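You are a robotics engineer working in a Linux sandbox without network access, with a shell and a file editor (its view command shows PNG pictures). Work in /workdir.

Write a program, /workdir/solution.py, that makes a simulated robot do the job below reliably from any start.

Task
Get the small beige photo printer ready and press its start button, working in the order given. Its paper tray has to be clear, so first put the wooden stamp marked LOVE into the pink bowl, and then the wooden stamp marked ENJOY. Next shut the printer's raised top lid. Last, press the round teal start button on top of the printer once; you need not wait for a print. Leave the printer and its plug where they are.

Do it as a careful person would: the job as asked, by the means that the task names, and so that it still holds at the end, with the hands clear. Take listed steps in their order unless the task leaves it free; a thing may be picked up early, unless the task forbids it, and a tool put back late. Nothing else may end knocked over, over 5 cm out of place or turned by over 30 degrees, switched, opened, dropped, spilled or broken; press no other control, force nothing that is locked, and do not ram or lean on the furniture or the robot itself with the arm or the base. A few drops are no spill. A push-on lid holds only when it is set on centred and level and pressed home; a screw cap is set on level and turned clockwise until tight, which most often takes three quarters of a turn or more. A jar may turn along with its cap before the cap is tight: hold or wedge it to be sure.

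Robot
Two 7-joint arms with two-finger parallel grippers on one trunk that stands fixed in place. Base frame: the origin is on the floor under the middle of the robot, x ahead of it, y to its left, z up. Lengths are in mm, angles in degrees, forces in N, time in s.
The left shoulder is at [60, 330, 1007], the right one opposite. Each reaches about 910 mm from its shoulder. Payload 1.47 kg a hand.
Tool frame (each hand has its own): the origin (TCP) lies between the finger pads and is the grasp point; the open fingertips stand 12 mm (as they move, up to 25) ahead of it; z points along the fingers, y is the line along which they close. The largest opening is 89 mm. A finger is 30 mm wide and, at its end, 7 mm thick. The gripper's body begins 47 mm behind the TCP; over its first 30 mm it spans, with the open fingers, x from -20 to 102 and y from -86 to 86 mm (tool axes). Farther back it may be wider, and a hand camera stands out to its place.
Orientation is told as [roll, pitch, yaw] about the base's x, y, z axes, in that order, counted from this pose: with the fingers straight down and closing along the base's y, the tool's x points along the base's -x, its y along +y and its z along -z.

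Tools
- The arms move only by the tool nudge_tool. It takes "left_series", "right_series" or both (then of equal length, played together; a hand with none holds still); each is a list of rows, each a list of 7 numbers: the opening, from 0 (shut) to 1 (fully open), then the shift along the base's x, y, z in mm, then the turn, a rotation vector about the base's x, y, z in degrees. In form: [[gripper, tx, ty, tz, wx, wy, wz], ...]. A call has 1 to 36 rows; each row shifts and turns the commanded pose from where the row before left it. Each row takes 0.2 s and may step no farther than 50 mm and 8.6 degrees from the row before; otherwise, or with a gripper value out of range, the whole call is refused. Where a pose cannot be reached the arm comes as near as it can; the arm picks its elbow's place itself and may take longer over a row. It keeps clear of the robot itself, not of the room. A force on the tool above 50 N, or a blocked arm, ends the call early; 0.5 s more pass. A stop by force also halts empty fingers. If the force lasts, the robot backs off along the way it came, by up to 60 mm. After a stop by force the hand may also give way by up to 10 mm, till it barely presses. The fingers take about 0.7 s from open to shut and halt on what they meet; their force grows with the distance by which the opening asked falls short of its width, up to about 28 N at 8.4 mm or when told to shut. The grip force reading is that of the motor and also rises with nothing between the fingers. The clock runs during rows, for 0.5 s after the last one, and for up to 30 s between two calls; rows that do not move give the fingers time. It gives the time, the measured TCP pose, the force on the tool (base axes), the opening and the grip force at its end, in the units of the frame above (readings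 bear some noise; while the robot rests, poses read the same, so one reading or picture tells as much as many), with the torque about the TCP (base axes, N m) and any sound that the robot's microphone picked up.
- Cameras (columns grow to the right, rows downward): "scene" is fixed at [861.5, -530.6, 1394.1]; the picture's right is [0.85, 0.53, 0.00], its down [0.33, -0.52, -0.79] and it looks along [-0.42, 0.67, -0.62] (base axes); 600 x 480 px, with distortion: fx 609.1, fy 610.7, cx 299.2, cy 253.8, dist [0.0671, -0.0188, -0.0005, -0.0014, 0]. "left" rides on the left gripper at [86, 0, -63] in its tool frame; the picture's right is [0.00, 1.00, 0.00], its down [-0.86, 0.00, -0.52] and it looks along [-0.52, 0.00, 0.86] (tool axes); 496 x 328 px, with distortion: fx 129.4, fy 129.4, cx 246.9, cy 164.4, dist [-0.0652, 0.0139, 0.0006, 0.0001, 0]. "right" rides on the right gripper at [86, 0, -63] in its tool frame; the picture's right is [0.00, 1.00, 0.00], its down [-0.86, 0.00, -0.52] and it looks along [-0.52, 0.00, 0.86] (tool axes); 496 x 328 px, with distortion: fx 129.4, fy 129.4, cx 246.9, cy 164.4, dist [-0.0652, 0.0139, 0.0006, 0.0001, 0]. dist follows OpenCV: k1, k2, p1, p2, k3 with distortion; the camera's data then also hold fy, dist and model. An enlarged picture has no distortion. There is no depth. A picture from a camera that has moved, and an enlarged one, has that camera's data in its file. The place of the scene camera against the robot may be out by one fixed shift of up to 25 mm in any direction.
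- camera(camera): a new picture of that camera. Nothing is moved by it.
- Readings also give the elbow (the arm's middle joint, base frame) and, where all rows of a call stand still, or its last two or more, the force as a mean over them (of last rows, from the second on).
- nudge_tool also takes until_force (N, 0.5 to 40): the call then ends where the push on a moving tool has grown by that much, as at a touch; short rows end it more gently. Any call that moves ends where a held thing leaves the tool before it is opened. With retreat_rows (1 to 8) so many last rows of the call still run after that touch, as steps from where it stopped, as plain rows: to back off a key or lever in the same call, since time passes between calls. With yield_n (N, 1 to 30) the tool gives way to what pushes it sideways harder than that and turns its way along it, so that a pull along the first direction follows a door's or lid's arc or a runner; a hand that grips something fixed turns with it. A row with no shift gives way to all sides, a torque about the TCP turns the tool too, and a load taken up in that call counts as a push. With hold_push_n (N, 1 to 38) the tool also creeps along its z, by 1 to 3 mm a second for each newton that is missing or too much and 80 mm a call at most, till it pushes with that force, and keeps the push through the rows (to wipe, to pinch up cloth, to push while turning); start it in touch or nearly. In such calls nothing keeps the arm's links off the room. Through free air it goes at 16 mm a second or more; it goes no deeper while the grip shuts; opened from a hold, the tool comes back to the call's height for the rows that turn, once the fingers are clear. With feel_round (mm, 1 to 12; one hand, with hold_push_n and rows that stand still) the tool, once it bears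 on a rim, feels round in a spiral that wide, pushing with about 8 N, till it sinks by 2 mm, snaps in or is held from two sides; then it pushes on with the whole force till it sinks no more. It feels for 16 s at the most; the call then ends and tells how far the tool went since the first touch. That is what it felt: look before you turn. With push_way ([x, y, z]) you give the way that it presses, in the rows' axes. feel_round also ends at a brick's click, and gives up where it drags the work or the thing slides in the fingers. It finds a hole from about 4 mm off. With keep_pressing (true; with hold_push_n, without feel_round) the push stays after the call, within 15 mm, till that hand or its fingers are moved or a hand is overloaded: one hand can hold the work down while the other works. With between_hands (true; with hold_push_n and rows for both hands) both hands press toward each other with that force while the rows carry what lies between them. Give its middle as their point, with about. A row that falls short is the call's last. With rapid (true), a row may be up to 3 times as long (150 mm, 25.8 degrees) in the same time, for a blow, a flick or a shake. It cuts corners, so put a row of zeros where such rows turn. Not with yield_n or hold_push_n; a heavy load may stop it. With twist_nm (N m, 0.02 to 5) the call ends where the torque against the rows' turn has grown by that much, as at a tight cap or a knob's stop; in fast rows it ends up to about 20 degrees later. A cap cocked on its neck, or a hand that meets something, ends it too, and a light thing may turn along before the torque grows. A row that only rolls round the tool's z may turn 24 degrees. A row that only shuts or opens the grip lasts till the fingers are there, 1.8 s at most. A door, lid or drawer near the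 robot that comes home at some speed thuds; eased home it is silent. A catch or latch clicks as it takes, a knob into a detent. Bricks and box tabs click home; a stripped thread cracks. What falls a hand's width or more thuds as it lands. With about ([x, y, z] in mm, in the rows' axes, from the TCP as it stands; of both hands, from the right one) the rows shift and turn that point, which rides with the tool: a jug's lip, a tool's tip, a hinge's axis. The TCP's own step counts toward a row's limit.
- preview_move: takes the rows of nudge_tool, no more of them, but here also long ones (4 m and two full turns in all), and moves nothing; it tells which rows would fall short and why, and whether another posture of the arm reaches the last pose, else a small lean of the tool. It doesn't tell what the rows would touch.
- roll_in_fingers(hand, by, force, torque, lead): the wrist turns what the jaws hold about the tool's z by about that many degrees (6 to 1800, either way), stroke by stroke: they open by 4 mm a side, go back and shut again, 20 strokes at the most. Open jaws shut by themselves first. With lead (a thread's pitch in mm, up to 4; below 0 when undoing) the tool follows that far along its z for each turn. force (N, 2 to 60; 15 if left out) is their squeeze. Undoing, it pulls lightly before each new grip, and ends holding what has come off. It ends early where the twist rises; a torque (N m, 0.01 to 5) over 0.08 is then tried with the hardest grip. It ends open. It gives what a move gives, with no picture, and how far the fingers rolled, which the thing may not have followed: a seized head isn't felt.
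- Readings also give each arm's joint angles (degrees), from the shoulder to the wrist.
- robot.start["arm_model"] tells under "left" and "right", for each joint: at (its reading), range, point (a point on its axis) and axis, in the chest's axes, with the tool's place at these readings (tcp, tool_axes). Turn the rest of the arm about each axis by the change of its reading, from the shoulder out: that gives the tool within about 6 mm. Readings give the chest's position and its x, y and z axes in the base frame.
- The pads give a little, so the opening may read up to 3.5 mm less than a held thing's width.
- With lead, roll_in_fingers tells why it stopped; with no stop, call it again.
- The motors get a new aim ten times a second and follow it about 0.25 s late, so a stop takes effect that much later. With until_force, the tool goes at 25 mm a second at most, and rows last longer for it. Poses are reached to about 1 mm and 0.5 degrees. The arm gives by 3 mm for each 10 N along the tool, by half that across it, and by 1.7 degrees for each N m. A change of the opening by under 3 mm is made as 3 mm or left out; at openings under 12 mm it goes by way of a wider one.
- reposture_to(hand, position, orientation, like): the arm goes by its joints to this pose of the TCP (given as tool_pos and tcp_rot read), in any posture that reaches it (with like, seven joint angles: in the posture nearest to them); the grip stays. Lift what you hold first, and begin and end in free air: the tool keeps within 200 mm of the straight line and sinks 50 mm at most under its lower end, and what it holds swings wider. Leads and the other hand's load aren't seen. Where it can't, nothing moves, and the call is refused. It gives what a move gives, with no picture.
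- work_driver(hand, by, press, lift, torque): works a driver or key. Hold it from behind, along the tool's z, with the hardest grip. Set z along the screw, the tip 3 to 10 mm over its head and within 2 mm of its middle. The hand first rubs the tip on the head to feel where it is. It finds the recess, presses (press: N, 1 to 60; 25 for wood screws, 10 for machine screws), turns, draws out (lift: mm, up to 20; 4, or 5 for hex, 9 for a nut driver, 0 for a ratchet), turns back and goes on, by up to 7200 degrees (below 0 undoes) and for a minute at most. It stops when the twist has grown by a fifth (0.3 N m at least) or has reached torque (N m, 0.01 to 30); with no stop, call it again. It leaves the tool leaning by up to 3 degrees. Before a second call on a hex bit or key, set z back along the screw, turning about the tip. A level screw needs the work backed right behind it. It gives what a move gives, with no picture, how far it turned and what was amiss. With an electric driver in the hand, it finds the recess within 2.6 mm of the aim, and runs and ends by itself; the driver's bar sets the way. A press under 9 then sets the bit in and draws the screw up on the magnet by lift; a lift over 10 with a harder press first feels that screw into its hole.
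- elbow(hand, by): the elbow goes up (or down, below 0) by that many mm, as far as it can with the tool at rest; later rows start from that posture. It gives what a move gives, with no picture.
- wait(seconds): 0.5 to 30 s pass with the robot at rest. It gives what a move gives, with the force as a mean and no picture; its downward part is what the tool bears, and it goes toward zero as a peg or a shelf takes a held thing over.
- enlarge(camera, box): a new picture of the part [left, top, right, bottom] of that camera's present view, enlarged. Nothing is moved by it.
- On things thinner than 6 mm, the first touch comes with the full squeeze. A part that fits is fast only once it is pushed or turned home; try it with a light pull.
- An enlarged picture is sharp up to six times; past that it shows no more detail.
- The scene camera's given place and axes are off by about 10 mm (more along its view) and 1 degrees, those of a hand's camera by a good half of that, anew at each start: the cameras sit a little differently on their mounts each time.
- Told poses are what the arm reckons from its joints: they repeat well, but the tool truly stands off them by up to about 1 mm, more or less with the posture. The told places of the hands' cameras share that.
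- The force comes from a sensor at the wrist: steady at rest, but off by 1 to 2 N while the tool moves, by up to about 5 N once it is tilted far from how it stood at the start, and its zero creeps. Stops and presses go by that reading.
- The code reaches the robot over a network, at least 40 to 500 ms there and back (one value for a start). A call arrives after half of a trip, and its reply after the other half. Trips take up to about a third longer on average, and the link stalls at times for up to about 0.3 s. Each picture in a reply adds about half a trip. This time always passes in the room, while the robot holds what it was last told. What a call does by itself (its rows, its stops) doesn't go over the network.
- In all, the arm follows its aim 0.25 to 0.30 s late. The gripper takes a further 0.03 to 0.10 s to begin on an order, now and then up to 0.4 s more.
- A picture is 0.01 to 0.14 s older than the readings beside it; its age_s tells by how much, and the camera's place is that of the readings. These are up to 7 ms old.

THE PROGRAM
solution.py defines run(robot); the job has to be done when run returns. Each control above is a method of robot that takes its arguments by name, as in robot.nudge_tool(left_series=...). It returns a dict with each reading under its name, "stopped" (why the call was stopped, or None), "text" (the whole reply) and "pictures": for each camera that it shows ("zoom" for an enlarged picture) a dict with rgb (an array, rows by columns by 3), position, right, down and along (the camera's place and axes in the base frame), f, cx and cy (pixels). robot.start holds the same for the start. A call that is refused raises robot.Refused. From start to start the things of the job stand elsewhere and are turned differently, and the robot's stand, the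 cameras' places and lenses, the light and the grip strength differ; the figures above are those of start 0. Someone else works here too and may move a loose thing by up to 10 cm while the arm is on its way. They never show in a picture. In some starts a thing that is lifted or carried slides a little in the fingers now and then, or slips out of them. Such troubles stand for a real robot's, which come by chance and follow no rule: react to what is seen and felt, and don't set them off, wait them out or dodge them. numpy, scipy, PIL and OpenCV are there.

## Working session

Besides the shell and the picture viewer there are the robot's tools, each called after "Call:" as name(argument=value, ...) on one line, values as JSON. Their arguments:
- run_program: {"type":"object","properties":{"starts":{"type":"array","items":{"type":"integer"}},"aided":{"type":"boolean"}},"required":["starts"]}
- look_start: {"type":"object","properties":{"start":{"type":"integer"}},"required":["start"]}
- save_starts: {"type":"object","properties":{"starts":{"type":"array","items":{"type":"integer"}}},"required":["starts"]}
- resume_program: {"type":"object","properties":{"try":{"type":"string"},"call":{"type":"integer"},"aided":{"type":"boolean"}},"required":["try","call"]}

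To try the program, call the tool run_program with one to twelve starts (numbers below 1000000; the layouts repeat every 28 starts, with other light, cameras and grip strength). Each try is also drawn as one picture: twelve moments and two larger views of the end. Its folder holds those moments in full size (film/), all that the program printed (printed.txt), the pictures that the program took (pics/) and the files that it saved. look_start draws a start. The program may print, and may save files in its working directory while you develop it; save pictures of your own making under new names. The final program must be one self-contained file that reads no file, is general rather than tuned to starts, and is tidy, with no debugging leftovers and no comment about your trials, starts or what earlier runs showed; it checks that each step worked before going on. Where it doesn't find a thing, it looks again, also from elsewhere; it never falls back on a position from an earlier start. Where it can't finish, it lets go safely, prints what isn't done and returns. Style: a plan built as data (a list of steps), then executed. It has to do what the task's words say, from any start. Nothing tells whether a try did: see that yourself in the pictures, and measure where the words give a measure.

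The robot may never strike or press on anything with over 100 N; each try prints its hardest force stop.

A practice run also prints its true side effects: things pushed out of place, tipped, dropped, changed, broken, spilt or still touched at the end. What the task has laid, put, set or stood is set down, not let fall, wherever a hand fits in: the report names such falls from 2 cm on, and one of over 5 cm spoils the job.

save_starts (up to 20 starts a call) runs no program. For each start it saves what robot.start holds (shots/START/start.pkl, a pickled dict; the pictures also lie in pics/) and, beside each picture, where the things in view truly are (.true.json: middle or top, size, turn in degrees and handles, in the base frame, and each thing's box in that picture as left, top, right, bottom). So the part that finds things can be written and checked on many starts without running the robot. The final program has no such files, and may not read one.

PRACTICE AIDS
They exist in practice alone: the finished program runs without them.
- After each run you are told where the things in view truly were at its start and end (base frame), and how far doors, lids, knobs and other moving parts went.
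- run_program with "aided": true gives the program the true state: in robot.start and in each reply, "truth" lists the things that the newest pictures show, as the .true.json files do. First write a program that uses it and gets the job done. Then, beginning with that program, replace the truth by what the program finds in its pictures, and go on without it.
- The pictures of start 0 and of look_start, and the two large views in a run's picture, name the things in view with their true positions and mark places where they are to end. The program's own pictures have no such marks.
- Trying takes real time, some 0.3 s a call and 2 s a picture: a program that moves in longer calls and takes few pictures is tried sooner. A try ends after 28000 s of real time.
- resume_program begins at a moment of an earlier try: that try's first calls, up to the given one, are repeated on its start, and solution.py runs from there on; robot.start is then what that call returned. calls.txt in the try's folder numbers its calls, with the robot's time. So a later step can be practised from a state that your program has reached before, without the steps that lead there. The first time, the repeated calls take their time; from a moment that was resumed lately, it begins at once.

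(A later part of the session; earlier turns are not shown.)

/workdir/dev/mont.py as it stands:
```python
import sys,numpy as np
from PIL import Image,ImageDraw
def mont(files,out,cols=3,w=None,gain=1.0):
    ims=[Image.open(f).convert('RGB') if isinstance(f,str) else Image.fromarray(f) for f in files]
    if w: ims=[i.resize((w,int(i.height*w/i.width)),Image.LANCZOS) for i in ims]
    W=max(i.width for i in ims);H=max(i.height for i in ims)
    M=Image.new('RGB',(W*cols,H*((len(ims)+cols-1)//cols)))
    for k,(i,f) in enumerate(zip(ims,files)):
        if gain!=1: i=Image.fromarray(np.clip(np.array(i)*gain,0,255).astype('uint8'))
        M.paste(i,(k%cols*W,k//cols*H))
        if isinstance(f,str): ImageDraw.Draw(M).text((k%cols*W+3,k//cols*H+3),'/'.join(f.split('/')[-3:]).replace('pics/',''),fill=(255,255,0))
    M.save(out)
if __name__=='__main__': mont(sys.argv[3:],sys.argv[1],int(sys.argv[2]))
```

Call:
run_program(starts=[24,26,28,29,30,31,32,33])

```text
start 24: the program ran to its end; ended at 124 s after 70 calls; force stops 0; side effects: none; picture: runs/009_start24/film.png
truly, at the start (base frame, mm): love stamp middle [640.0, -80.0, 799.0], turned -90.0 degrees; pink bead bowl middle [620.0, 193.0, 780.0], turned -133.0 degrees; enjoy stamp middle [695.0, -80.0, 799.0], turned -90.0 degrees; printer lid middle [839.0, -80.0, 859.0], turned to 44.7 degrees (shut 0.0, open 100.0); print key middle [776.0, -142.0, 831.0], slid to -0.0 (shut 0.0, open 3.0)
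truly, at the end (base frame, mm): love stamp middle [610.0, 200.0, 784.0], turned -126.0 degrees; pink bead bowl middle [621.0, 191.0, 780.0], turned -135.0 degrees; enjoy stamp middle [635.0, 181.0, 795.0], turned -126.0 degrees; printer lid middle [827.0, -80.0, 832.0], turned to -0.0 degrees (shut 0.0, open 100.0); print key middle [776.0, -142.0, 831.0], slid to -0.0 (shut 0.0, open 3.0)
truly, parts that move: printer lid turns from 0 (shut) to 100 (open) degrees: 44.7 at the start, -0 to 44.7 on the way, -0 at the end; print key slides from 0 (shut) to 3 (open) mm: -0 at the start, -0 to 2.1 on the way, -0 at the end; pink page turns from 0 (shut) to 186 (open) degrees: 10.6 at the start, 10.6 to 10.6 on the way, 10.6 at the end; teal page turns from 0 (shut) to 182 (open) degrees: 6.8 at the start, 6.8 to 6.8 on the way, 6.8 at the end; gold dotted page turns from 0 (shut) to 178 (open) degrees: 3.2 at the start, 3.2 to 3.2 on the way, 3.2 at the end; album cover turns from 0 (shut) to 194 (open) degrees: 139.3 at the start, 139.3 to 139.3 on the way, 139.3 at the end
Done.

start 26: the program ran to its end; ended at 129 s after 70 calls; force stops 0; side effects: none; picture: runs/009_start26/film.png
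truly, at the start (base frame, mm): love stamp middle [640.0, -80.0, 799.0], turned -90.0 degrees; pink bead bowl middle [502.0, 217.0, 780.0], turned 174.0 degrees; enjoy stamp middle [695.0, -80.0, 799.0], turned -90.0 degrees; printer lid middle [839.0, -80.0, 859.0], turned to 44.7 degrees (shut 0.0, open 100.0); print key middle [776.0, -142.0, 831.0], slid to -0.0 (shut 0.0, open 3.0)
truly, at the end (base frame, mm): love stamp middle [488.0, 218.0, 784.0], turned -95.0 degrees; pink bead bowl middle [502.0, 217.0, 780.0], turned 174.0 degrees; enjoy stamp middle [519.0, 216.0, 795.0], turned -94.0 degrees; printer lid middle [827.0, -80.0, 832.0], turned to -0.0 degrees (shut 0.0, open 100.0); print key middle [776.0, -142.0, 831.0], slid to -0.0 (shut 0.0, open 3.0)
truly, parts that move: printer lid turns from 0 (shut) to 100 (open) degrees: 44.7 at the start, -0 to 44.7 on the way, -0 at the end; print key slides from 0 (shut) to 3 (open) mm: -0 at the start, -0 to 2.5 on the way, -0 at the end; pink page turns from 0 (shut) to 186 (open) degrees: 10.6 at the start, 10.6 to 10.6 on the way, 10.6 at the end; teal page turns from 0 (shut) to 182 (open) degrees: 6.8 at the start, 6.8 to 6.8 on the way, 6.8 at the end; gold dotted page turns from 0 (shut) to 178 (open) degrees: 3.2 at the start, 3.2 to 3.2 on the way, 3.2 at the end; album cover turns from 0 (shut) to 194 (open) degrees: 139.3 at the start, 139.3 to 139.3 on the way, 139.3 at the end
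Done.

start 28: the program ran to its end; ended at 127 s after 71 calls; force stops 0; side effects: none; picture: runs/009_start28/film.png
truly, at the start (base frame, mm): love stamp middle [640.0, -80.0, 799.0], turned -90.0 degrees; pink bead bowl middle [516.0, 95.0, 780.0], turned -46.0 degrees; enjoy stamp middle [695.0, -80.0, 799.0], turned -90.0 degrees; printer lid middle [839.0, -80.0, 859.0], turned to 44.7 degrees (shut 0.0, open 100.0); print key middle [776.0, -142.0, 831.0], slid to -0.0 (shut 0.0, open 3.0)
truly, at the end (base frame, mm): love stamp middle [501.0, 97.0, 784.0], turned -97.0 degrees; pink bead bowl middle [517.0, 95.0, 780.0], turned -46.0 degrees; enjoy stamp middle [533.0, 93.0, 793.0], turned -97.0 degrees; printer lid middle [827.0, -80.0, 832.0], turned to -0.0 degrees (shut 0.0, open 100.0); print key middle [776.0, -142.0, 831.0], slid to -0.0 (shut 0.0, open 3.0)
truly, parts that move: printer lid turns from 0 (shut) to 100 (open) degrees: 44.7 at the start, -0 to 44.7 on the way, -0 at the end; print key slides from 0 (shut) to 3 (open) mm: -0 at the start, -0 to 2.5 on the way, -0 at the end; pink page turns from 0 (shut) to 186 (open) degrees: 10.6 at the start, 10.6 to 10.6 on the way, 10.6 at the end; gold dotted page turns from 0 (shut) to 178 (open) degrees: 3.2 at the start, 3.2 to 3.2 on the way, 3.2 at the end; album cover turns from 0 (shut) to 194 (open) degrees: 139.3 at the start, 139.3 to 139.3 on the way, 139.3 at the end; teal page turns from 0 (shut) to 182 (open) degrees: 6.8 at the start, 6.8 to 6.8 on the way, 6.8 at the end
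Done.

start 29: the program ran to its end; ended at 150 s after 69 calls; force stops 0; side effects: none; picture: runs/009_start29/film.png
truly, at the start (base frame, mm): love stamp middle [640.0, -130.0, 799.0], turned -90.0 degrees; pink bead bowl middle [681.0, 249.0, 780.0], turned 89.0 degrees; enjoy stamp middle [695.0, -130.0, 799.0], turned -90.0 degrees; printer lid middle [839.0, -130.0, 859.0], turned to 44.7 degrees (shut 0.0, open 100.0); print key middle [776.0, -192.0, 831.0], slid to -0.0 (shut 0.0, open 3.0)
truly, at the end (base frame, mm): love stamp middle [667.0, 256.0, 784.0], turned -119.0 degrees; pink bead bowl middle [681.0, 249.0, 780.0], turned 88.0 degrees; enjoy stamp middle [696.0, 240.0, 794.0], turned -118.0 degrees; printer lid middle [827.0, -130.0, 832.0], turned to -0.0 degrees (shut 0.0, open 100.0); print key middle [776.0, -192.0, 831.0], slid to -0.0 (shut 0.0, open 3.0)
truly, parts that move: printer lid turns from 0 (shut) to 100 (open) degrees: 44.7 at the start, -0 to 44.7 on the way, -0 at the end; print key slides from 0 (shut) to 3 (open) mm: -0 at the start, -0 to 1.9 on the way, -0 at the end; pink page turns from 0 (shut) to 186 (open) degrees: 10.6 at the start, 10.6 to 10.6 on the way, 10.6 at the end; teal page turns from 0 (shut) to 182 (open) degrees: 6.8 at the start, 6.8 to 6.8 on the way, 6.8 at the end; gold dotted page turns from 0 (shut) to 178 (open) degrees: 3.2 at the start, 3.2 to 3.2 on the way, 3.2 at the end; album cover turns from 0 (shut) to 194 (open) degrees: 139.3 at the start, 139.3 to 139.3 on the way, 139.3 at the end; lamp button slides from 0 (shut) to 4 (open) mm: -0 at the start, -0 to -0 on the way, -0 at the end
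Done.

start 30: the program ran to its end; ended at 136 s after 70 calls; force stops 0; side effects: none; picture: runs/009_start30/film.png
truly, at the start (base frame, mm): love stamp middle [640.0, -80.0, 799.0], turned -90.0 degrees; pink bead bowl middle [653.0, 173.0, 780.0], turned 118.0 degrees; enjoy stamp middle [695.0, -80.0, 799.0], turned -90.0 degrees; printer lid middle [839.0, -80.0, 859.0], turned to 44.7 degrees (shut 0.0, open 100.0); print key middle [776.0, -142.0, 831.0], slid to -0.0 (shut 0.0, open 3.0)
truly, at the end (base frame, mm): love stamp middle [642.0, 178.0, 784.0], turned -115.0 degrees; pink bead bowl middle [655.0, 172.0, 780.0], turned 117.0 degrees; enjoy stamp middle [670.0, 165.0, 794.0], turned -115.0 degrees; printer lid middle [827.0, -80.0, 832.0], turned to -0.0 degrees (shut 0.0, open 100.0); print key middle [776.0, -142.0, 831.0], slid to -0.0 (shut 0.0, open 3.0)
truly, parts that move: printer lid turns from 0 (shut) to 100 (open) degrees: 44.7 at the start, -0 to 44.7 on the way, -0 at the end; print key slides from 0 (shut) to 3 (open) mm: -0 at the start, -0 to 2.8 on the way, -0 at the end; pink page turns from 0 (shut) to 186 (open) degrees: 10.6 at the start, 10.6 to 10.6 on the way, 10.6 at the end; teal page turns from 0 (shut) to 182 (open) degrees: 6.8 at the start, 6.8 to 6.8 on the way, 6.8 at the end; gold dotted page turns from 0 (shut) to 178 (open) degrees: 3.2 at the start, 3.2 to 3.2 on the way, 3.2 at the end; album cover turns from 0 (shut) to 194 (open) degrees: 139.3 at the start, 139.3 to 139.3 on the way, 139.3 at the end; lamp button slides from 0 (shut) to 4 (open) mm: -0 at the start, -0 to -0 on the way, -0 at the end
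Done.

start 31: the program ran to its end; ended at 134 s after 72 calls; force stops 0; side effects: none; picture: runs/009_start31/film.png
truly, at the start (base frame, mm): love stamp middle [640.0, -30.0, 799.0], turned -90.0 degrees; pink bead bowl middle [588.0, 331.0, 780.0], turned 77.0 degrees; enjoy stamp middle [695.0, -30.0, 799.0], turned -90.0 degrees; printer lid middle [839.0, -30.0, 859.0], turned to 44.7 degrees (shut 0.0, open 100.0); print key middle [776.0, -92.0, 831.0], slid to -0.0 (shut 0.0, open 3.0)
truly, at the end (base frame, mm): love stamp middle [583.0, 319.0, 784.0], turned -19.0 degrees; pink bead bowl middle [588.0, 333.0, 780.0], turned 78.0 degrees; enjoy stamp middle [593.0, 349.0, 795.0], turned -19.0 degrees; printer lid middle [827.0, -30.0, 832.0], turned to -0.0 degrees (shut 0.0, open 100.0); print key middle [776.0, -92.0, 831.0], slid to -0.0 (shut 0.0, open 3.0)
truly, parts that move: printer lid turns from 0 (shut) to 100 (open) degrees: 44.7 at the start, -0 to 44.7 on the way, -0 at the end; print key slides from 0 (shut) to 3 (open) mm: -0 at the start, -0 to 2.1 on the way, -0 at the end; pink page turns from 0 (shut) to 186 (open) degrees: 10.6 at the start, 10.6 to 10.6 on the way, 10.6 at the end; teal page turns from 0 (shut) to 182 (open) degrees: 6.8 at the start, 6.8 to 6.8 on the way, 6.8 at the end; gold dotted page turns from 0 (shut) to 178 (open) degrees: 3.2 at the start, 3.2 to 3.2 on the way, 3.2 at the end; album cover turns from 0 (shut) to 194 (open) degrees: 139.3 at the start, 139.3 to 139.3 on the way, 139.3 at the end
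Done.

start 32: the program ran to its end; ended at 130 s after 70 calls; force stops 0; side effects: none; picture: runs/009_start32/film.png
truly, at the start (base frame, mm): love stamp middle [640.0, -130.0, 799.0], turned -90.0 degrees; pink bead bowl middle [679.0, 155.0, 780.0], turned 176.0 degrees; enjoy stamp middle [695.0, -130.0, 799.0], turned -90.0 degrees; printer lid middle [839.0, -130.0, 859.0], turned to 44.7 degrees (shut 0.0, open 100.0); print key middle [776.0, -192.0, 831.0], slid to -0.0 (shut 0.0, open 3.0)
truly, at the end (base frame, mm): love stamp middle [666.0, 161.0, 784.0], turned -114.0 degrees; pink bead bowl middle [679.0, 155.0, 780.0], turned 175.0 degrees; enjoy stamp middle [694.0, 149.0, 795.0], turned -113.0 degrees; printer lid middle [827.0, -130.0, 832.0], turned to -0.0 degrees (shut 0.0, open 100.0); print key middle [776.0, -192.0, 831.0], slid to -0.0 (shut 0.0, open 3.0)
truly, parts that move: printer lid turns from 0 (shut) to 100 (open) degrees: 44.7 at the start, -0 to 44.7 on the way, -0 at the end; print key slides from 0 (shut) to 3 (open) mm: -0 at the start, -0 to 2 on the way, -0 at the end; pink page turns from 0 (shut) to 186 (open) degrees: 10.6 at the start, 10.6 to 10.6 on the way, 10.6 at the end; teal page turns from 0 (shut) to 182 (open) degrees: 6.8 at the start, 6.8 to 6.8 on the way, 6.8 at the end; gold dotted page turns from 0 (shut) to 178 (open) degrees: 3.2 at the start, 3.2 to 3.2 on the way, 3.2 at the end; album cover turns from 0 (shut) to 194 (open) degrees: 139.3 at the start, 139.3 to 139.3 on the way, 139.3 at the end; lamp button slides from 0 (shut) to 4 (open) mm: -0 at the start, -0 to -0 on the way, -0 at the end
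Done.

start 33: the program ran to its end; ended at 132 s after 67 calls; force stops 0; side effects: none; picture: runs/009_start33/film.png
truly, at the start (base frame, mm): love stamp middle [640.0, -130.0, 799.0], turned -90.0 degrees; pink bead bowl middle [505.0, -62.0, 780.0], turned 64.0 degrees; enjoy stamp middle [695.0, -130.0, 799.0], turned -90.0 degrees; printer lid middle [839.0, -130.0, 859.0], turned to 44.7 degrees (shut 0.0, open 100.0); print key middle [776.0, -192.0, 831.0], slid to -0.0 (shut 0.0, open 3.0)
truly, at the end (base frame, mm): love stamp middle [493.0, -63.0, 784.0], turned -91.0 degrees; pink bead bowl middle [508.0, -63.0, 780.0], turned 65.0 degrees; enjoy stamp middle [525.0, -63.0, 794.0], turned -91.0 degrees; printer lid middle [827.0, -130.0, 832.0], turned to -0.0 degrees (shut 0.0, open 100.0); print key middle [776.0, -192.0, 831.0], slid to -0.0 (shut 0.0, open 3.0)
truly, parts that move: printer lid turns from 0 (shut) to 100 (open) degrees: 44.7 at the start, -0 to 44.7 on the way, -0 at the end; print key slides from 0 (shut) to 3 (open) mm: -0 at the start, -0 to 2 on the way, -0 at the end; pink page turns from 0 (shut) to 186 (open) degrees: 10.6 at the start, 10.6 to 10.6 on the way, 10.6 at the end; teal page turns from 0 (shut) to 182 (open) degrees: 6.8 at the start, 6.8 to 6.8 on the way, 6.8 at the end; gold dotted page turns from 0 (shut) to 178 (open) degrees: 3.2 at the start, 3.2 to 3.2 on the way, 3.2 at the end
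Done.
```

```bash
cd /workdir && cat solution.py
```

```text
"""Readies the photo printer and starts it: both stamps into the pink bowl, the lid shut, the button pressed.

Lengths are in mm and angles in degrees. The things are found by fitting models of them to the pictures of
the hand cameras, each of which is first calibrated on its own open fingers.
"""
from contextlib import suppress

import cv2
import numpy as np
from scipy.optimize import least_squares
from scipy.spatial.transform import Rotation

UP = np.array([0.0, 0.0, 1.0])


class Trouble(Exception):
    """A step did not work out."""


# ---------------------------------------------------------------------------------------------- geometry

def turn(vector):
    return Rotation.from_rotvec(vector, degrees=True).as_matrix()


def wrapped(angle):
    return (angle + 180) % 360 - 180


def apart(a, b):
    """The distance between two points as seen from above."""
    return np.hypot(a[0] - b[0], a[1] - b[1])


class Pose:
    """A place and three axes (the columns). Calling it takes points from its own frame to the outer one."""

    def __init__(self, place=(0, 0, 0), axes=np.eye(3)):
        self.place, self.axes = np.array(place, float), axes

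    def __call__(self, points):
        return np.asarray(points) @ self.axes.T + self.place

    def __matmul__(self, other):
        return Pose(self(other.place), self.axes @ other.axes)

    def inverse(self):
        return Pose(-self.place @ self.axes, self.axes.T)

    def changed(self, change):
        return self @ Pose(change[:3], turn(change[3:]))

    def raised(self, height):
        return Pose(self.place + height * UP, self.axes)

    @property
    def yaw(self):
        return np.degrees(np.arctan2(-self.axes[0, 1], self.axes[1, 1]))


def level(x, y, z, yaw=0.0):
    return Pose([x, y, z], turn(yaw * UP))


def leaning(lean):
    """The tool with its fingers leaning ahead and its camera in front; at 30 degrees that looks straight down."""
    return Pose(axes=turn([0, -lean, 0]) @ np.diag([1.0, -1.0, -1.0]))


def ring(x, y, z, radius, corners):
    angles = np.linspace(0, 2 * np.pi, corners + 1)
    return np.column_stack([x + radius * np.cos(angles), y + radius * np.sin(angles), np.full(corners + 1, z)])


def rectangle(x_from, x_to, half_width, z):
    return np.array([(x_to, half_width, z), (x_from, half_width, z), (x_from, -half_width, z),
                     (x_to, -half_width, z), (x_to, half_width, z)])


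def edges_of(*lines, spacing):
    """Short pieces of the polylines, as pairs of points. Seen from above, the lighter side is on their left."""
    pieces = []
    for line in map(np.array, lines):
        for a, b in zip(line, line[1:]):
            count = max(1, round(np.linalg.norm(b - a) / spacing))
            pieces += [[a + (b - a) * (i + part) / count for part in (0.4, 0.6)] for i in range(count)]
    return np.array(pieces)


# ------------------------------------------------------------------------------------------------ models

# The gripper, in the tool's frame.
FULL_OPENING = 89.0
FINGER = np.array([(-14.3, 44.35, -24), (-14.3, 44.35, 11.2), (15, 44.35, 11.2), (15, 51.8, 11.2), (15, 51.8, -4.5)])
FINGER_EDGES = edges_of(FINGER, FINGER[::-1] * [1, -1, 1], spacing=1.5)
FINGERTIP = Pose([-15, 0, 25])  # the lowest corner of the shut, leaning fingers
PADS = Pose([0, 0, 20])  # where the pads bear on a stamp

# The printer, from a point on its top between lamp and button, with x toward its back.
PRINTER_HEIGHT, TRAY_HEIGHT = 69.0, 25.0
BUTTON = np.array([0.0, -62.0, 5.0])
HINGE = np.array([90.0, 0.0, 2.0])
BODY = rectangle(-20, 105, 90.3, 0)
TRAY = rectangle(-159.5, -25, 55.5, TRAY_HEIGHT - PRINTER_HEIGHT)
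BUTTON_EDGES = edges_of(ring(*BUTTON, 8, 16)[::-1], spacing=5)
PRINTER_EDGES = np.concatenate([BUTTON_EDGES, edges_of(
    ring(0.5, 60, 0, 2.5, 8)[::-1], TRAY[:4], BODY[[2, 3, 0, 1]], spacing=5)])
LID_LENGTH = 74.0

BOWL_RADIUS, BOWL_HEIGHT = 54.0, 41.0
RIM_EDGES = edges_of(ring(0, 0, 0, BOWL_RADIUS, 72), spacing=5)

# A stamp, from its middle, with x toward the head of its letters and z out of the face that bears them.
STAMP = np.array([34.0, 58.0, 28.0])
STAMP_TOP = Pose(UP * STAMP[2] / 2)
LABEL = STAMP_TOP(np.dstack([*np.mgrid[9.75:-10:-0.5, 21.75:-22:-0.5], np.zeros((40, 88))]))


def letter_o(x, half_width):
    corner = [(0.3, 5.4), (0.8, 4.7), (1, 3.2)]
    side = corner + [(a, -b) for a, b in corner[::-1]]
    return [(x + a * half_width, b) for a, b in side + [(-a, -b) for a, b in side] + side[:1]]


def letter_e(left, right):
    return [(right, -5.3), (left, -5.3), (left, -0.3), (right - 1, -0.3), (left, -0.3), (left, 5.3), (right, 5.3)]


WORDS = {  # the width of the upright strokes, and the strokes as points to the right and downward
    "LOVE": (2.2, [[(-17, -5.4), (-17, 5.3), (-12.2, 5.3)], letter_o(-5.4, 3.6),
                   [(1.8, -5.4), (5.4, 5.4), (9, -5.4)], letter_e(13.2, 17.9)]),
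    "ENJOY": (1.8, [letter_e(-17.4, -13.5), [(-10.4, 5.4), (-10.4, -5.4), (-5.1, 5.4), (-5.1, -5.4)],
                    [(-0.2, -5.4), (-0.2, 3.8), (-1, 5.3), (-2.5, 5.3)], letter_o(6.5, 2.9),
                    [(12.2, -5.4), (15.2, 1.2), (15.2, 5.4), (15.2, 1.2), (18.1, -5.4)]]),
}


def lettering(word, scale, blur):
    """A picture of the word, 44 by 20 mm, at scale pixels a mm."""
    width, strokes = WORDS[word]
    stretch = np.array([10, 10 * width / 1.2])  # drawn tall and then squeezed, which thins the level strokes
    canvas = np.ones((round(20 * stretch[1]), 440), np.float32)
    for stroke in strokes:
        points = (np.array(stroke) + [22, 10]) * stretch - 0.5
        cv2.polylines(canvas, [np.round(points).astype(np.int32)], False, 0, round(10 * width))
    canvas = cv2.GaussianBlur(canvas, (0, 0), blur * stretch[0], sigmaY=blur * stretch[1])
    return cv2.resize(canvas, (44 * scale, 20 * scale), interpolation=cv2.INTER_AREA)


# ------------------------------------------------------------------------------------------------ vision

def sample(image, pixels):
    grid = pixels.reshape(-1, pixels.shape[-2], 2).astype(np.float32)
    return cv2.remap(image, grid, None, cv2.INTER_LINEAR, borderMode=cv2.BORDER_REPLICATE).reshape(pixels.shape[:-1])


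def blurred(image, sigma):
    return cv2.GaussianBlur(image, (0, 0), sigma)


class Lens:
    """The camera of an undistorted picture, corrected by how it sits on its mount (a shift and a turn)."""

    def __init__(self, picture, mount):
        u, _, vt = np.linalg.svd([picture["right"], picture["down"], picture["along"]])
        self.pose = Pose(picture["position"], (u @ vt).T).changed(mount)
        self.f, self.centre = picture["f"], np.array([picture["cx"], picture["cy"]])

    def project(self, points):
        local = self.pose.inverse()(points)
        return local[..., :2] / np.maximum(local[..., 2:], 1) * self.f + self.centre

    def pixel_size(self, point):
        return max(self.pose.inverse()(point)[2], 40) / self.f

    def at_height(self, point, z):
        """Where the line of sight through a point is at the height z."""
        ray = point - self.pose.place
        return self.pose.place + ray * (z - self.pose.place[2]) / ray[2]

    def edges(self, pieces):
        """The pixels of pieces of edge, and their normals toward the lighter side."""
        ends = self.project(pieces)
        along = ends[..., 1, :] - ends[..., 0, :]
        return ends.mean(-2), along[..., ::-1] * [1, -1] / (np.linalg.norm(along, axis=-1, keepdims=True) + 1e-9)

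    def contrast(self, image, pieces, gap):
        """From -1 to 1: how clearly the image steps up across the pieces, for each set of them."""
        pixels, normals = self.edges(pieces)
        rise = sample(image, pixels + gap * normals) - sample(image, pixels - gap * normals)
        return np.clip(4 * rise, -1, 1).mean(-1)

    def flatten(self, image, plane, width, height, scale):
        """The part of a plane round its origin as seen from straight above, x upward, at scale pixels a mm."""
        size = round(width * scale), round(height * scale)
        right, down = -plane.axes[:, 1] / scale, -plane.axes[:, 0] / scale
        corner = plane.place - right * (size[0] - 1) / 2 - down * (size[1] - 1) / 2
        lens = np.array([[self.f, 0, self.centre[0]], [0, self.f, self.centre[1]], [0, 0, 1]])
        mapping = lens @ self.pose.axes.T @ np.column_stack([right, down, corner - self.pose.place])
        return cv2.warpPerspective(image, mapping, size, flags=cv2.INTER_LINEAR | cv2.WARP_INVERSE_MAP)


class View(Lens):
    """A picture with its camera. Colours are logarithms, so that their differences don't depend on the light."""

    def __init__(self, picture, mount):
        super().__init__(picture, mount)
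        self.colours = np.log(blurred(picture["rgb"].astype(np.float32), 0.7) + 6)
        self.light = self.colours.mean(2)

    def tint(self, red, green, blue):
        values = self.colours @ np.float32([red, green, blue])
        return values - np.median(values)

    def spots(self, image, near, radius, inner, outer, count):
        """The places, level with near and round it, where the image is most raised in one ring against another."""
        half = round(outer[1] / 2)
        distance = 2 * np.hypot(*np.mgrid[-half:half + 1, -half:half + 1])
        rings = [(low <= distance) & (distance < high) for low, high in (inner, outer)]
        size = 2 * radius + 4 * half + 2
        scores = cv2.matchTemplate(self.flatten(image, Pose(near), size, size, 0.5),
                                   np.float32(rings[0] / rings[0].sum() - rings[1] / rings[1].sum()), cv2.TM_CCORR)
        for _ in range(count):
            _, score, _, (column, row) = cv2.minMaxLoc(scores)
            yield near + np.array([radius - 2 * row, radius - 2 * column, 0]), score
            cv2.circle(scores, (column, row), half, 0, -1)


def fit_edges(image, edges, guess, spread, reaches):
    """Draws a model's edges onto steps in the image, from ever nearer; edges(values) gives pixels and normals.

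    Returns the model's values and the share of its edges that the image bears out."""
    values = guess = np.array(guess, float)
    for reach in reaches:
        pixels, normals = edges(values)
        offsets = np.arange(-reach, reach + 0.1, 0.25)
        line = pixels[:, None] + offsets[:, None] * normals[:, None]
        rise = sample(image, line + normals[:, None]) - sample(image, line - normals[:, None])
        best = np.arange(len(line)), (rise * (1 - 0.4 * (offsets / reach) ** 2)).argmax(1)
        used = (rise[best] > 0.08) & ((pixels > 2) & (pixels < np.array(image.shape[::-1]) - 3)).all(1)

        def gaps(trial):
            return ((edges(trial)[0] - line[best]) * normals).sum(1)[used]

        values = least_squares(lambda trial: np.append(gaps(trial), 2 * (trial - guess) / spread),
                               values, loss="cauchy", f_scale=reach / 3).x
    return values, (np.abs(gaps(values)) < 1.5).sum() / len(used)


def find_mount(picture, tool):
    """How the camera sits on its mount, from where it shows the open fingers; None if it doesn't show them well."""
    view, fingers = View(picture, np.zeros(6)), tool(FINGER_EDGES)
    shifts = np.mgrid[-18:19:1.5, -18:19:1.5, -33:34:3].reshape(3, -1).T
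    scores = view.contrast(view.light, fingers[::2] - (shifts @ view.pose.axes.T)[:, None, None], 4)
    mount, share = fit_edges(view.light, lambda values: Lens(picture, values).edges(fingers),
                             [*shifts[scores.argmax()], 0, 0, 0], [20, 20, 20, 0.5, 0.5, 0.5], (5, 3, 2))
    log("mount", mount, share)
    return mount if share > 0.7 else None


def fit_printer(view, guess):
    values, share = fit_edges(view.colours[..., 0], lambda values: view.edges(level(*values)(PRINTER_EDGES)),
                              [*guess.place, guess.yaw], 20, (12, 6, 3, 2))
    log("printer", values, share)
    return level(*values) if share > 0.45 else None


def find_printer(view, near, radius):
    """The printer, as the teal spot round which its outline fits best."""
    yaws = np.arange(0, 360, 2.0)
    turned = np.array([level(0, 0, 0, yaw)(PRINTER_EDGES[::2] - BUTTON) for yaw in yaws])
    found = []
    for spot, _ in view.spots(np.clip(view.tint(-1, 0.6, 0.4), 0, 0.4), near, radius, (0, 6), (11, 18), 5):
        for z in near[2] + np.arange(-72, 73, 6):
            button = view.at_height(spot, z)
            scores = view.contrast(view.colours[..., 0], turned + button, 4)
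            found.append((scores.max(), level(*button, yaws[scores.argmax()]) @ Pose(-BUTTON)))
    score, printer = max(found, key=lambda pair: pair[0])
    log("find printer", score, printer.place, printer.yaw)
    return printer if score > 0.5 else None


def find_button(view, printer):
    shift, share = fit_edges(view.colours[..., 0], lambda xy: view.edges(printer(BUTTON_EDGES) + [*xy, 0]),
                             [0, 0], 20, (12, 5, 3))
    log("button", shift, share)
    return printer(BUTTON) + [*shift, 0] if share > 0.6 else None


def lid_angle(view, printer):
    """How far the lid stands open: the angles at which its front edge would lie over the dark bay are too small."""
    across = np.linspace(-45, 45, 31)[:, None] * [0, 1, 0]
    angles = np.arange(0.0, 65.0)
    fronts = np.array([(printer @ Pose(HINGE, turn([0, angle, 0])))(across + [-LID_LENGTH, 0, -2]) for angle in angles])
    casing = np.median(sample(view.light, view.project(printer(across))))
    dark = np.median(sample(view.light, view.project(fronts)), axis=1) < casing - 0.9
    log("lid", angles[dark][[0, -1]] if dark.any() else 0)
    return angles[dark].max() if dark.any() else 0.0


def find_bowl(view, near, radius, least_share=0.6):
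    """The middle of the bowl's rim, within radius of a point at the rim's height."""
    pink = view.tint(1, -2, 1)
    for spot, score in view.spots(blurred(np.clip(pink, 0, 0.25), 1.5), near, radius, (32, 50), (58, 74), 3):
        pixel = view.pixel_size(spot)
        middle, share = fit_edges(pink + view.light / 2, lambda xy: view.edges(RIM_EDGES + [*xy, near[2]]),
                                  spot[:2], 20, (8 / pixel, 4 / pixel, 3))
        log("bowl", middle, score, share)
        if score > 0.07 and share > least_share:
            return np.append(middle, near[2])
    return None


def standardised(values):
    values = values.ravel().astype(float) - values.mean()
    return values / (np.linalg.norm(values) + 1e-9)


def read_word(view, word, guesses, radius, pitch=0.3, roll=0.3):
    """The pose of the stamp that bears the word, within radius of one of the guessed poses.

    pitch and roll tell how far it may be tipped from that guess about its long and its short axis."""
    pixel = view.pixel_size((guesses[0] @ STAMP_TOP).place)
    paper = cv2.morphologyEx(view.light, cv2.MORPH_CLOSE, np.ones((2 * round(3 / pixel) + 1,) * 2))
    ink = np.exp(view.light - paper)
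    pattern, smooth, found = lettering(word, 1, 0.7), blurred(ink - 1, 0.5 / pixel), []
    for guess in guesses:
< truncated lines 329-493 >
...he hand holds and lifts the hand clear."""
        hand = self.hand
        with suppress(Trouble):
            if hand.load:
                hand.move(hand.lifted_to(self.picked_from.place[2] + 35), self.picked_from.raised(35))
        with suppress(Trouble):
            if hand.load:
                hand.lower(100, 2)
                hand.grip(hand.load + 8)
        with suppress(Trouble):
            hand.move(hand.lifted_to(self.table + 180), pace=15)

    def look_down(self, point, height, box=NEAR, yaw=0.0):
        """A view from straight above a point, with the camera at a height over the table."""
        pose = level(*point[:2], self.table + height, yaw) @ Pose([-43, 0, -98]) @ leaning(30)
        for hand in sorted(self.hands, key=lambda hand: hand is not self.hand):
            if hand.reaches(pose):
                self.use(hand)
                hand.opening = FULL_OPENING
                hand.move(hand.lifted_to(min(pose.place[2], self.table + 150)), pose)
                return hand.look(box)
        raise Trouble("neither hand gets there to look")

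    def search(self, name, find, first=()):
        """Looks from one place after another till find(view, point under the camera) gives something."""
        for point in [*first, *VIEWPOINTS]:
            try:
                found = find(self.look_down(point, 330, WIDE), point)
            except Trouble:
                continue
            if found is not None:
                return found
        raise Trouble(f"the {name} is not to be seen")

    # Finding things

    def get_ready(self):
        for hand in self.hands:
            if hand.pose.axes[0, 0] < 0.5:
                hand.face_ahead()

    def find_the_printer(self):
        def find(view, point):
            self.bowl = self.bowl if self.bowl is not None else find_bowl(view, np.append(point, self.table + BOWL_HEIGHT), 400, 0.3)
            rough = find_printer(view, np.append(point, self.table + PRINTER_HEIGHT), 400)
            return rough and fit_printer(self.look_down(rough([-40, 0, 0]), 300), rough)

        self.printer = self.search("printer", find)
        self.table = self.printer.place[2] - PRINTER_HEIGHT

    def find_the_bowl(self):
        def find(view, point):
            bowl = find_bowl(view, np.append(point[:2], self.table + BOWL_HEIGHT), 350)
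            if bowl is not None and apart(bowl, point) > 60:
                view = self.look_down(bowl, 330, WIDE)
                bowl = find_bowl(view, bowl, 120)
            if bowl is not None:
                tray = self.printer(np.vstack([TRAY, TRAY + UP * STAMP[2], TRAY - UP * TRAY_HEIGHT]))
                self.clutter = view, find_clutter(view, [tray, ring(*bowl, BOWL_RADIUS, 24)])
            return bowl

        self.bowl = self.search("pink bowl", find, [] if self.bowl is None else [self.bowl])

    def read_lying(self, view, word, point, radius):
        heights = [self.table + STAMP[2] / 2 + support for support in (TRAY_HEIGHT, 0)]
        for z in heights:
            stamp = read_word(view, word, [level(*point[:2], z, yaw) for yaw in range(0, 360, 6)], radius)
            if stamp:
                return stamp
        return None

    def find_stamp(self, word):
        places = [self.printer([-95, 0, 0]), self.bowl]
        if word in self.stamps:
            places.insert(0, self.stamps[word].place)
        for point in places + VIEWPOINTS:
            stamp = self.read_lying(self.look_down(point, 270), word, point, 170)
            if stamp:
                self.stamps[word] = stamp
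                return stamp
        raise Trouble(f"the stamp {word} is not to be seen")

    # The stamps

    def berth_poses(self, hand, berth, held):
        """The ways to put a held stamp into its berth, best first, as poses of it over the bowl."""
        _, offset, pitch, _ = berth
        view, clutter = self.clutter
        handy = hand.bearing(self.bowl) - 10

        def cost(yaw):
            shadow = level(*self.bowl, yaw)(HAND_SHADOW)
            over_printer = (np.abs(self.printer.inverse()(shadow)[:, :2] - [42, 0]) < [75, 102]).all(1)
            return np.maximum(sample(clutter, view.project(shadow)), over_printer).mean() + abs(yaw - handy) / 3000

        if self.in_bowl:
            yaws = [self.berth_yaw]
        else:
            yaws = sorted(handy + np.arange(-70, 81, 10), key=cost)
        poses = [level(*self.bowl, yaw) @ Pose([offset, 0, 35], turn([0, pitch, 0])) for yaw in yaws]
        return [pose for pose in poses if hand.reaches(pose @ held.inverse())]

    def choose_grasp(self, stamp, berth):
        """A hand that reaches both stamp and bowl, the stamp's pose as that hand faces it, and the grasp on it."""
        ahead, up = berth[0]
        for lean in (30, 40, 50):
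            grasp = Pose([ahead, 0, up]) @ leaning(lean) @ PADS.inverse()
            for hand in sorted(self.hands, key=lambda hand: hand is not self.hand):
                for half_turn in (0, 180):
                    block = stamp @ level(0, 0, 0, half_turn)
                    if (abs(wrapped(block.yaw - hand.bearing(block.place) / 2)) <= 90
                            and hand.reaches((block @ grasp).raised(40))
                            and self.berth_poses(hand, berth, grasp.inverse())):
                        return hand, block, grasp
        raise Trouble("neither hand reaches both the stamp and the bowl")

    def pick(self, word, berth):
        """Grasps the stamp by its ends and lifts it. Returns its pose in the tool, and that of its word."""
        stamp = self.find_stamp(word)
        for _ in range(6):
            hand, block, grasp = self.choose_grasp(stamp, berth)
            self.use(hand)
            hand.opening = STAMP[1] + 22
            hand.move(hand.lifted_to((block @ grasp).place[2] + 40), (block @ grasp).raised(40))
            stamp = self.read_lying(hand.look(), word, stamp.place, 110)
            if stamp is None:
                raise Trouble(f"the stamp {word} is gone from where it was")
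            self.stamps[word] = stamp
            if apart(stamp.place, block.place) > 15:
                continue
            chosen, block, grasp = self.choose_grasp(stamp, berth)
            if chosen is not hand:
                continue
            hand.move((block @ grasp).raised(32), block @ grasp, pace=5, until_force=5)
            seen = read_word(hand.look(), word, [stamp], 12)
            if seen and apart(seen.place, stamp.place) < 3 and abs(wrapped(seen.yaw - stamp.yaw)) < 5:
                break
        else:
            raise Trouble(f"the stamp {word} does not keep still")
        hand.grip(0)
        width = hand.read("gripper_width")
        if abs(width - STAMP[1]) > 4:
            hand.grip(STAMP[1] + 22)
            raise Trouble(f"the fingers did not close on the ends of the stamp {word}")
        hand.load, self.picked_from = width, hand.pose
        facing = stamp.inverse() @ block
        held = hand.pose.inverse() @ seen @ facing
        hand.move(hand.pose.raised(max(12, self.bowl[2] + 8 - (seen.place[2] - STAMP[2] / 2))), pace=12)
        return held, facing

    def still_held(self, view, word, held, facing):
        """The stamp's pose in the tool as it is now, since it may slide between the pads."""
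        tool = self.hand.pose
        seen = read_word(view, word, [tool @ held @ facing.inverse()], 14, pitch=4)
        if seen is None:
            return held
        now = tool.inverse() @ seen @ facing
        log("held", now.place, now.place - held.place)
        return now

    def set_down(self, word, berth, held, facing):
        hand = self.hand
        for _ in range(4):
            poses = self.berth_poses(hand, berth, held)
            if not poses:
                raise Trouble("the bowl is out of reach")
            yaw = poses[0].yaw
            upright = level(*self.bowl, yaw) @ Pose([-42, 0, 35]) @ held.inverse()
            way = upright.place - hand.pose.place
            low = Pose(hand.pose.place + way * [1, 1, 0] * max(0, 1 - 70 / np.linalg.norm(way)), upright.axes)
            hand.move(*([low] if np.linalg.norm(way) > 200 else []), upright)
            view = hand.look()
            bowl = find_bowl(view, self.bowl, 130, 0.4)
            if bowl is None:
                raise Trouble("the bowl is gone from where it was")
            moved, self.bowl = apart(bowl, self.bowl), bowl
            if moved > 12:
                continue
            _, offset, pitch, _ = berth
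            over = level(*self.bowl, yaw) @ Pose([offset, 0, 35], turn([0, pitch, 0]))
            held = self.still_held(view, word, held, facing)
            hand.move(over @ held.inverse(), pace=15)
            view = hand.look()
            bowl = find_bowl(view, self.bowl, 30, 0.2)
            if bowl is not None and apart(bowl, self.bowl) < 14:
                break
        else:
            raise Trouble("the bowl does not keep still")
        held = self.still_held(view, word, held, facing)
        hand.move(over @ held.inverse(), pace=15)
        hand.lower(64, 1.5)
        if (hand.pose @ held).place[2] > self.bowl[2] + berth[3] + 6:
            hand.lower(40, 2.5)
        log("rest", (hand.pose @ held).place[2] - self.bowl[2])
        self.berth_yaw = yaw
        hand.grip(hand.load + 6)
        hand.move(hand.pose.raised(45), pace=15)

    def lies_in_bowl(self, word):
        view = self.look_down(self.bowl, 230, yaw=self.berth_yaw)
        bowl = find_bowl(view, self.bowl, 110)
        if bowl is None:
            raise Trouble("the bowl is gone from where it was")
        self.bowl = bowl
        guesses = [level(*bowl + height * UP, self.berth_yaw + yaw) @ Pose(axes=turn([0, pitch, 0]))
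                   for height in (-20, -5, 10) for yaw, pitch in ((0, 25), (0, 45), (180, -25), (180, -45))]
        stamp = read_word(view, word, guesses, 35, pitch=15, roll=5)
        return stamp is not None and apart(stamp.place, bowl) < 38 and stamp.place[2] < bowl[2] + 15

    def put_in_bowl(self, word):
        berth = BERTHS[len(self.in_bowl)]
        self.set_down(word, berth, *self.pick(word, berth))
        if not self.lies_in_bowl(word):
            raise Trouble(f"the stamp {word} does not lie in the bowl")
        self.in_bowl.append(word)

    # The printer

    def fingertip_at(self, points):
        """A hand that reaches all the points with its fingertip, and the poses in which it does."""
        for lean, aside in ((30, 0), (30, 15), (38, 15), (45, 25)):
            for hand in sorted(self.hands, key=lambda hand: apart(hand.shoulder, points[0])):
                yaw = self.printer.yaw + np.clip(wrapped(hand.bearing(points[0]) - self.printer.yaw), -aside, aside)
                poses = [level(*point, yaw) @ leaning(lean) @ FINGERTIP.inverse() for point in points]
                if hand.reaches(*poses):
                    return hand, poses
        raise Trouble("neither hand reaches the printer")

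    def look_at_printer(self):
        self.use(min(self.hands, key=lambda hand: apart(hand.shoulder, self.printer.place)))
        for _ in range(2):
            view = self.look_down(self.printer([-10, 0, 0]), 300, yaw=self.printer.yaw)
            printer = fit_printer(view, self.printer)
            if printer is not None:
                self.printer = printer
                return view
            self.find_the_printer()
        raise Trouble("the printer is not to be made out")

    def shut_lid(self):
        angle = lid_angle(self.look_at_printer(), self.printer)
        # The fingertip follows the lid's own arc beside its tab, slower toward the end, till it feels the casing.
        angles = np.concatenate([np.arange(max(angle, 45) + 15, 7, -3), np.arange(6, -3, -0.3)])
        arc = [(self.printer @ Pose(HINGE, turn([0, a, 0])))([-60, -40, 0]) for a in angles]
        hand, (above, start, *poses) = self.fingertip_at([arc[0] + 25 * UP, *arc])
        self.use(hand)
        hand.opening = 0
        hand.move(Pose([*above.place[:2] - [40, 0], above.place[2] + 10], above.axes), above)
        hand.move(start, pace=5, until_force=5)
        hand.play(hand.steps_through(poses, 5), until_force=5)
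        gap = self.printer.inverse()((hand.pose @ FINGERTIP).place)[2] - 4
        log("gap", gap)
        hand.move(hand.pose.raised(40), pace=15)
        if lid_angle(self.look_at_printer(), self.printer) > 8 or gap > 4:
            raise Trouble("the lid is not shut")

    def press_button(self):
        if self.pressed:
            return
        button = find_button(self.look_down(self.printer(BUTTON), 230, yaw=self.printer.yaw), self.printer)
        if button is None:
            self.find_the_printer()
            raise Trouble("the start button is not where it was")
        hand, (above, near) = self.fingertip_at([button + 25 * UP, button + 3 * UP])
        self.use(hand)
        hand.opening = 0
        hand.move(above)
        idle = hand.read("ft_force")[2]
        hand.move(near, pace=5)
        for _ in range(12):
            self.pressed = "click" in hand.reading["text"]
            if self.pressed or hand.read("ft_force")[2] - idle > 6:
                break
            hand.play([np.append(-1.2 * UP, np.zeros(3)), STILL, STILL])
        hand.move(above, pace=10)
        if not self.pressed:
            raise Trouble("the start button did not click")


PLAN = [  # what is to be done, the step that does it, its arguments, and how often it may be tried
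    ("turn the cameras to the table", Job.get_ready, (), 2),
    ("find the printer", Job.find_the_printer, (), 2),
    ("find the pink bowl", Job.find_the_bowl, (), 2),
    ("put the stamp LOVE into the bowl", Job.put_in_bowl, ("LOVE",), 5),
    ("put the stamp ENJOY into the bowl", Job.put_in_bowl, ("ENJOY",), 5),
    ("shut the printer's lid", Job.shut_lid, (), 3),
    ("press the start button", Job.press_button, (), 2),
    ("take the hands clear", Job.withdraw, (), 2),
]


def run(robot):
    job = Job(robot)
    try:
        for number, (what, step, arguments, tries) in enumerate(PLAN):
            for _ in range(tries):
                try:
                    log("==", what)
                    step(job, *arguments)
                    break
                except (Trouble, robot.Refused) as trouble:
                    print(f"Trying to {what}: {trouble}.")
                    log("TROUBLE", trouble)
                    job.let_go()
            else:
                print("Not done:", "; ".join(entry[0] for entry in PLAN[number:]))
                return
        print("Done.")
    finally:
        import pickle
        pickle.dump(KEPT, open("data.pkl", "wb"))


KEPT = []


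def keep(hand, picture):
    KEPT.append(dict(pic=picture, pos=hand.pose.place, rot=hand.pose.axes, side=hand.side, mount=hand.mount))
    log("  pic", len(KEPT) - 1)


def log(*a):
    with open("log.txt", "a") as f:
        print(*[np.round(x, 2).tolist() if isinstance(x, (np.ndarray, float)) else x for x in a], file=f)
```

```bash
cd /workdir; ls runs | tail -20; cat dev/pv.py
```

```text
006_start18
006_start7
006_start8
006_start9
007_start23
007_start25
008_start19
008_start20
008_start21
008_start22
008_start23
008_start27
009_start24
009_start26
009_start28
009_start29
009_start30
009_start31
009_start32
009_start33
import sys,pickle
sys.path.insert(0,'/workdir/dev')
from mont import mont
from geo import gam
ims=[]
for a in sys.argv[2:]:
    r,ks=a.split(':'); D=pickle.load(open(f'/workdir/runs/{r}/data.pkl','rb'))
    ims+=[gam(D[int(k)]['pic']['rgb']) for k in ks.split(',')]
mont(ims,'/tmp/m.png',int(sys.argv[1]))
```

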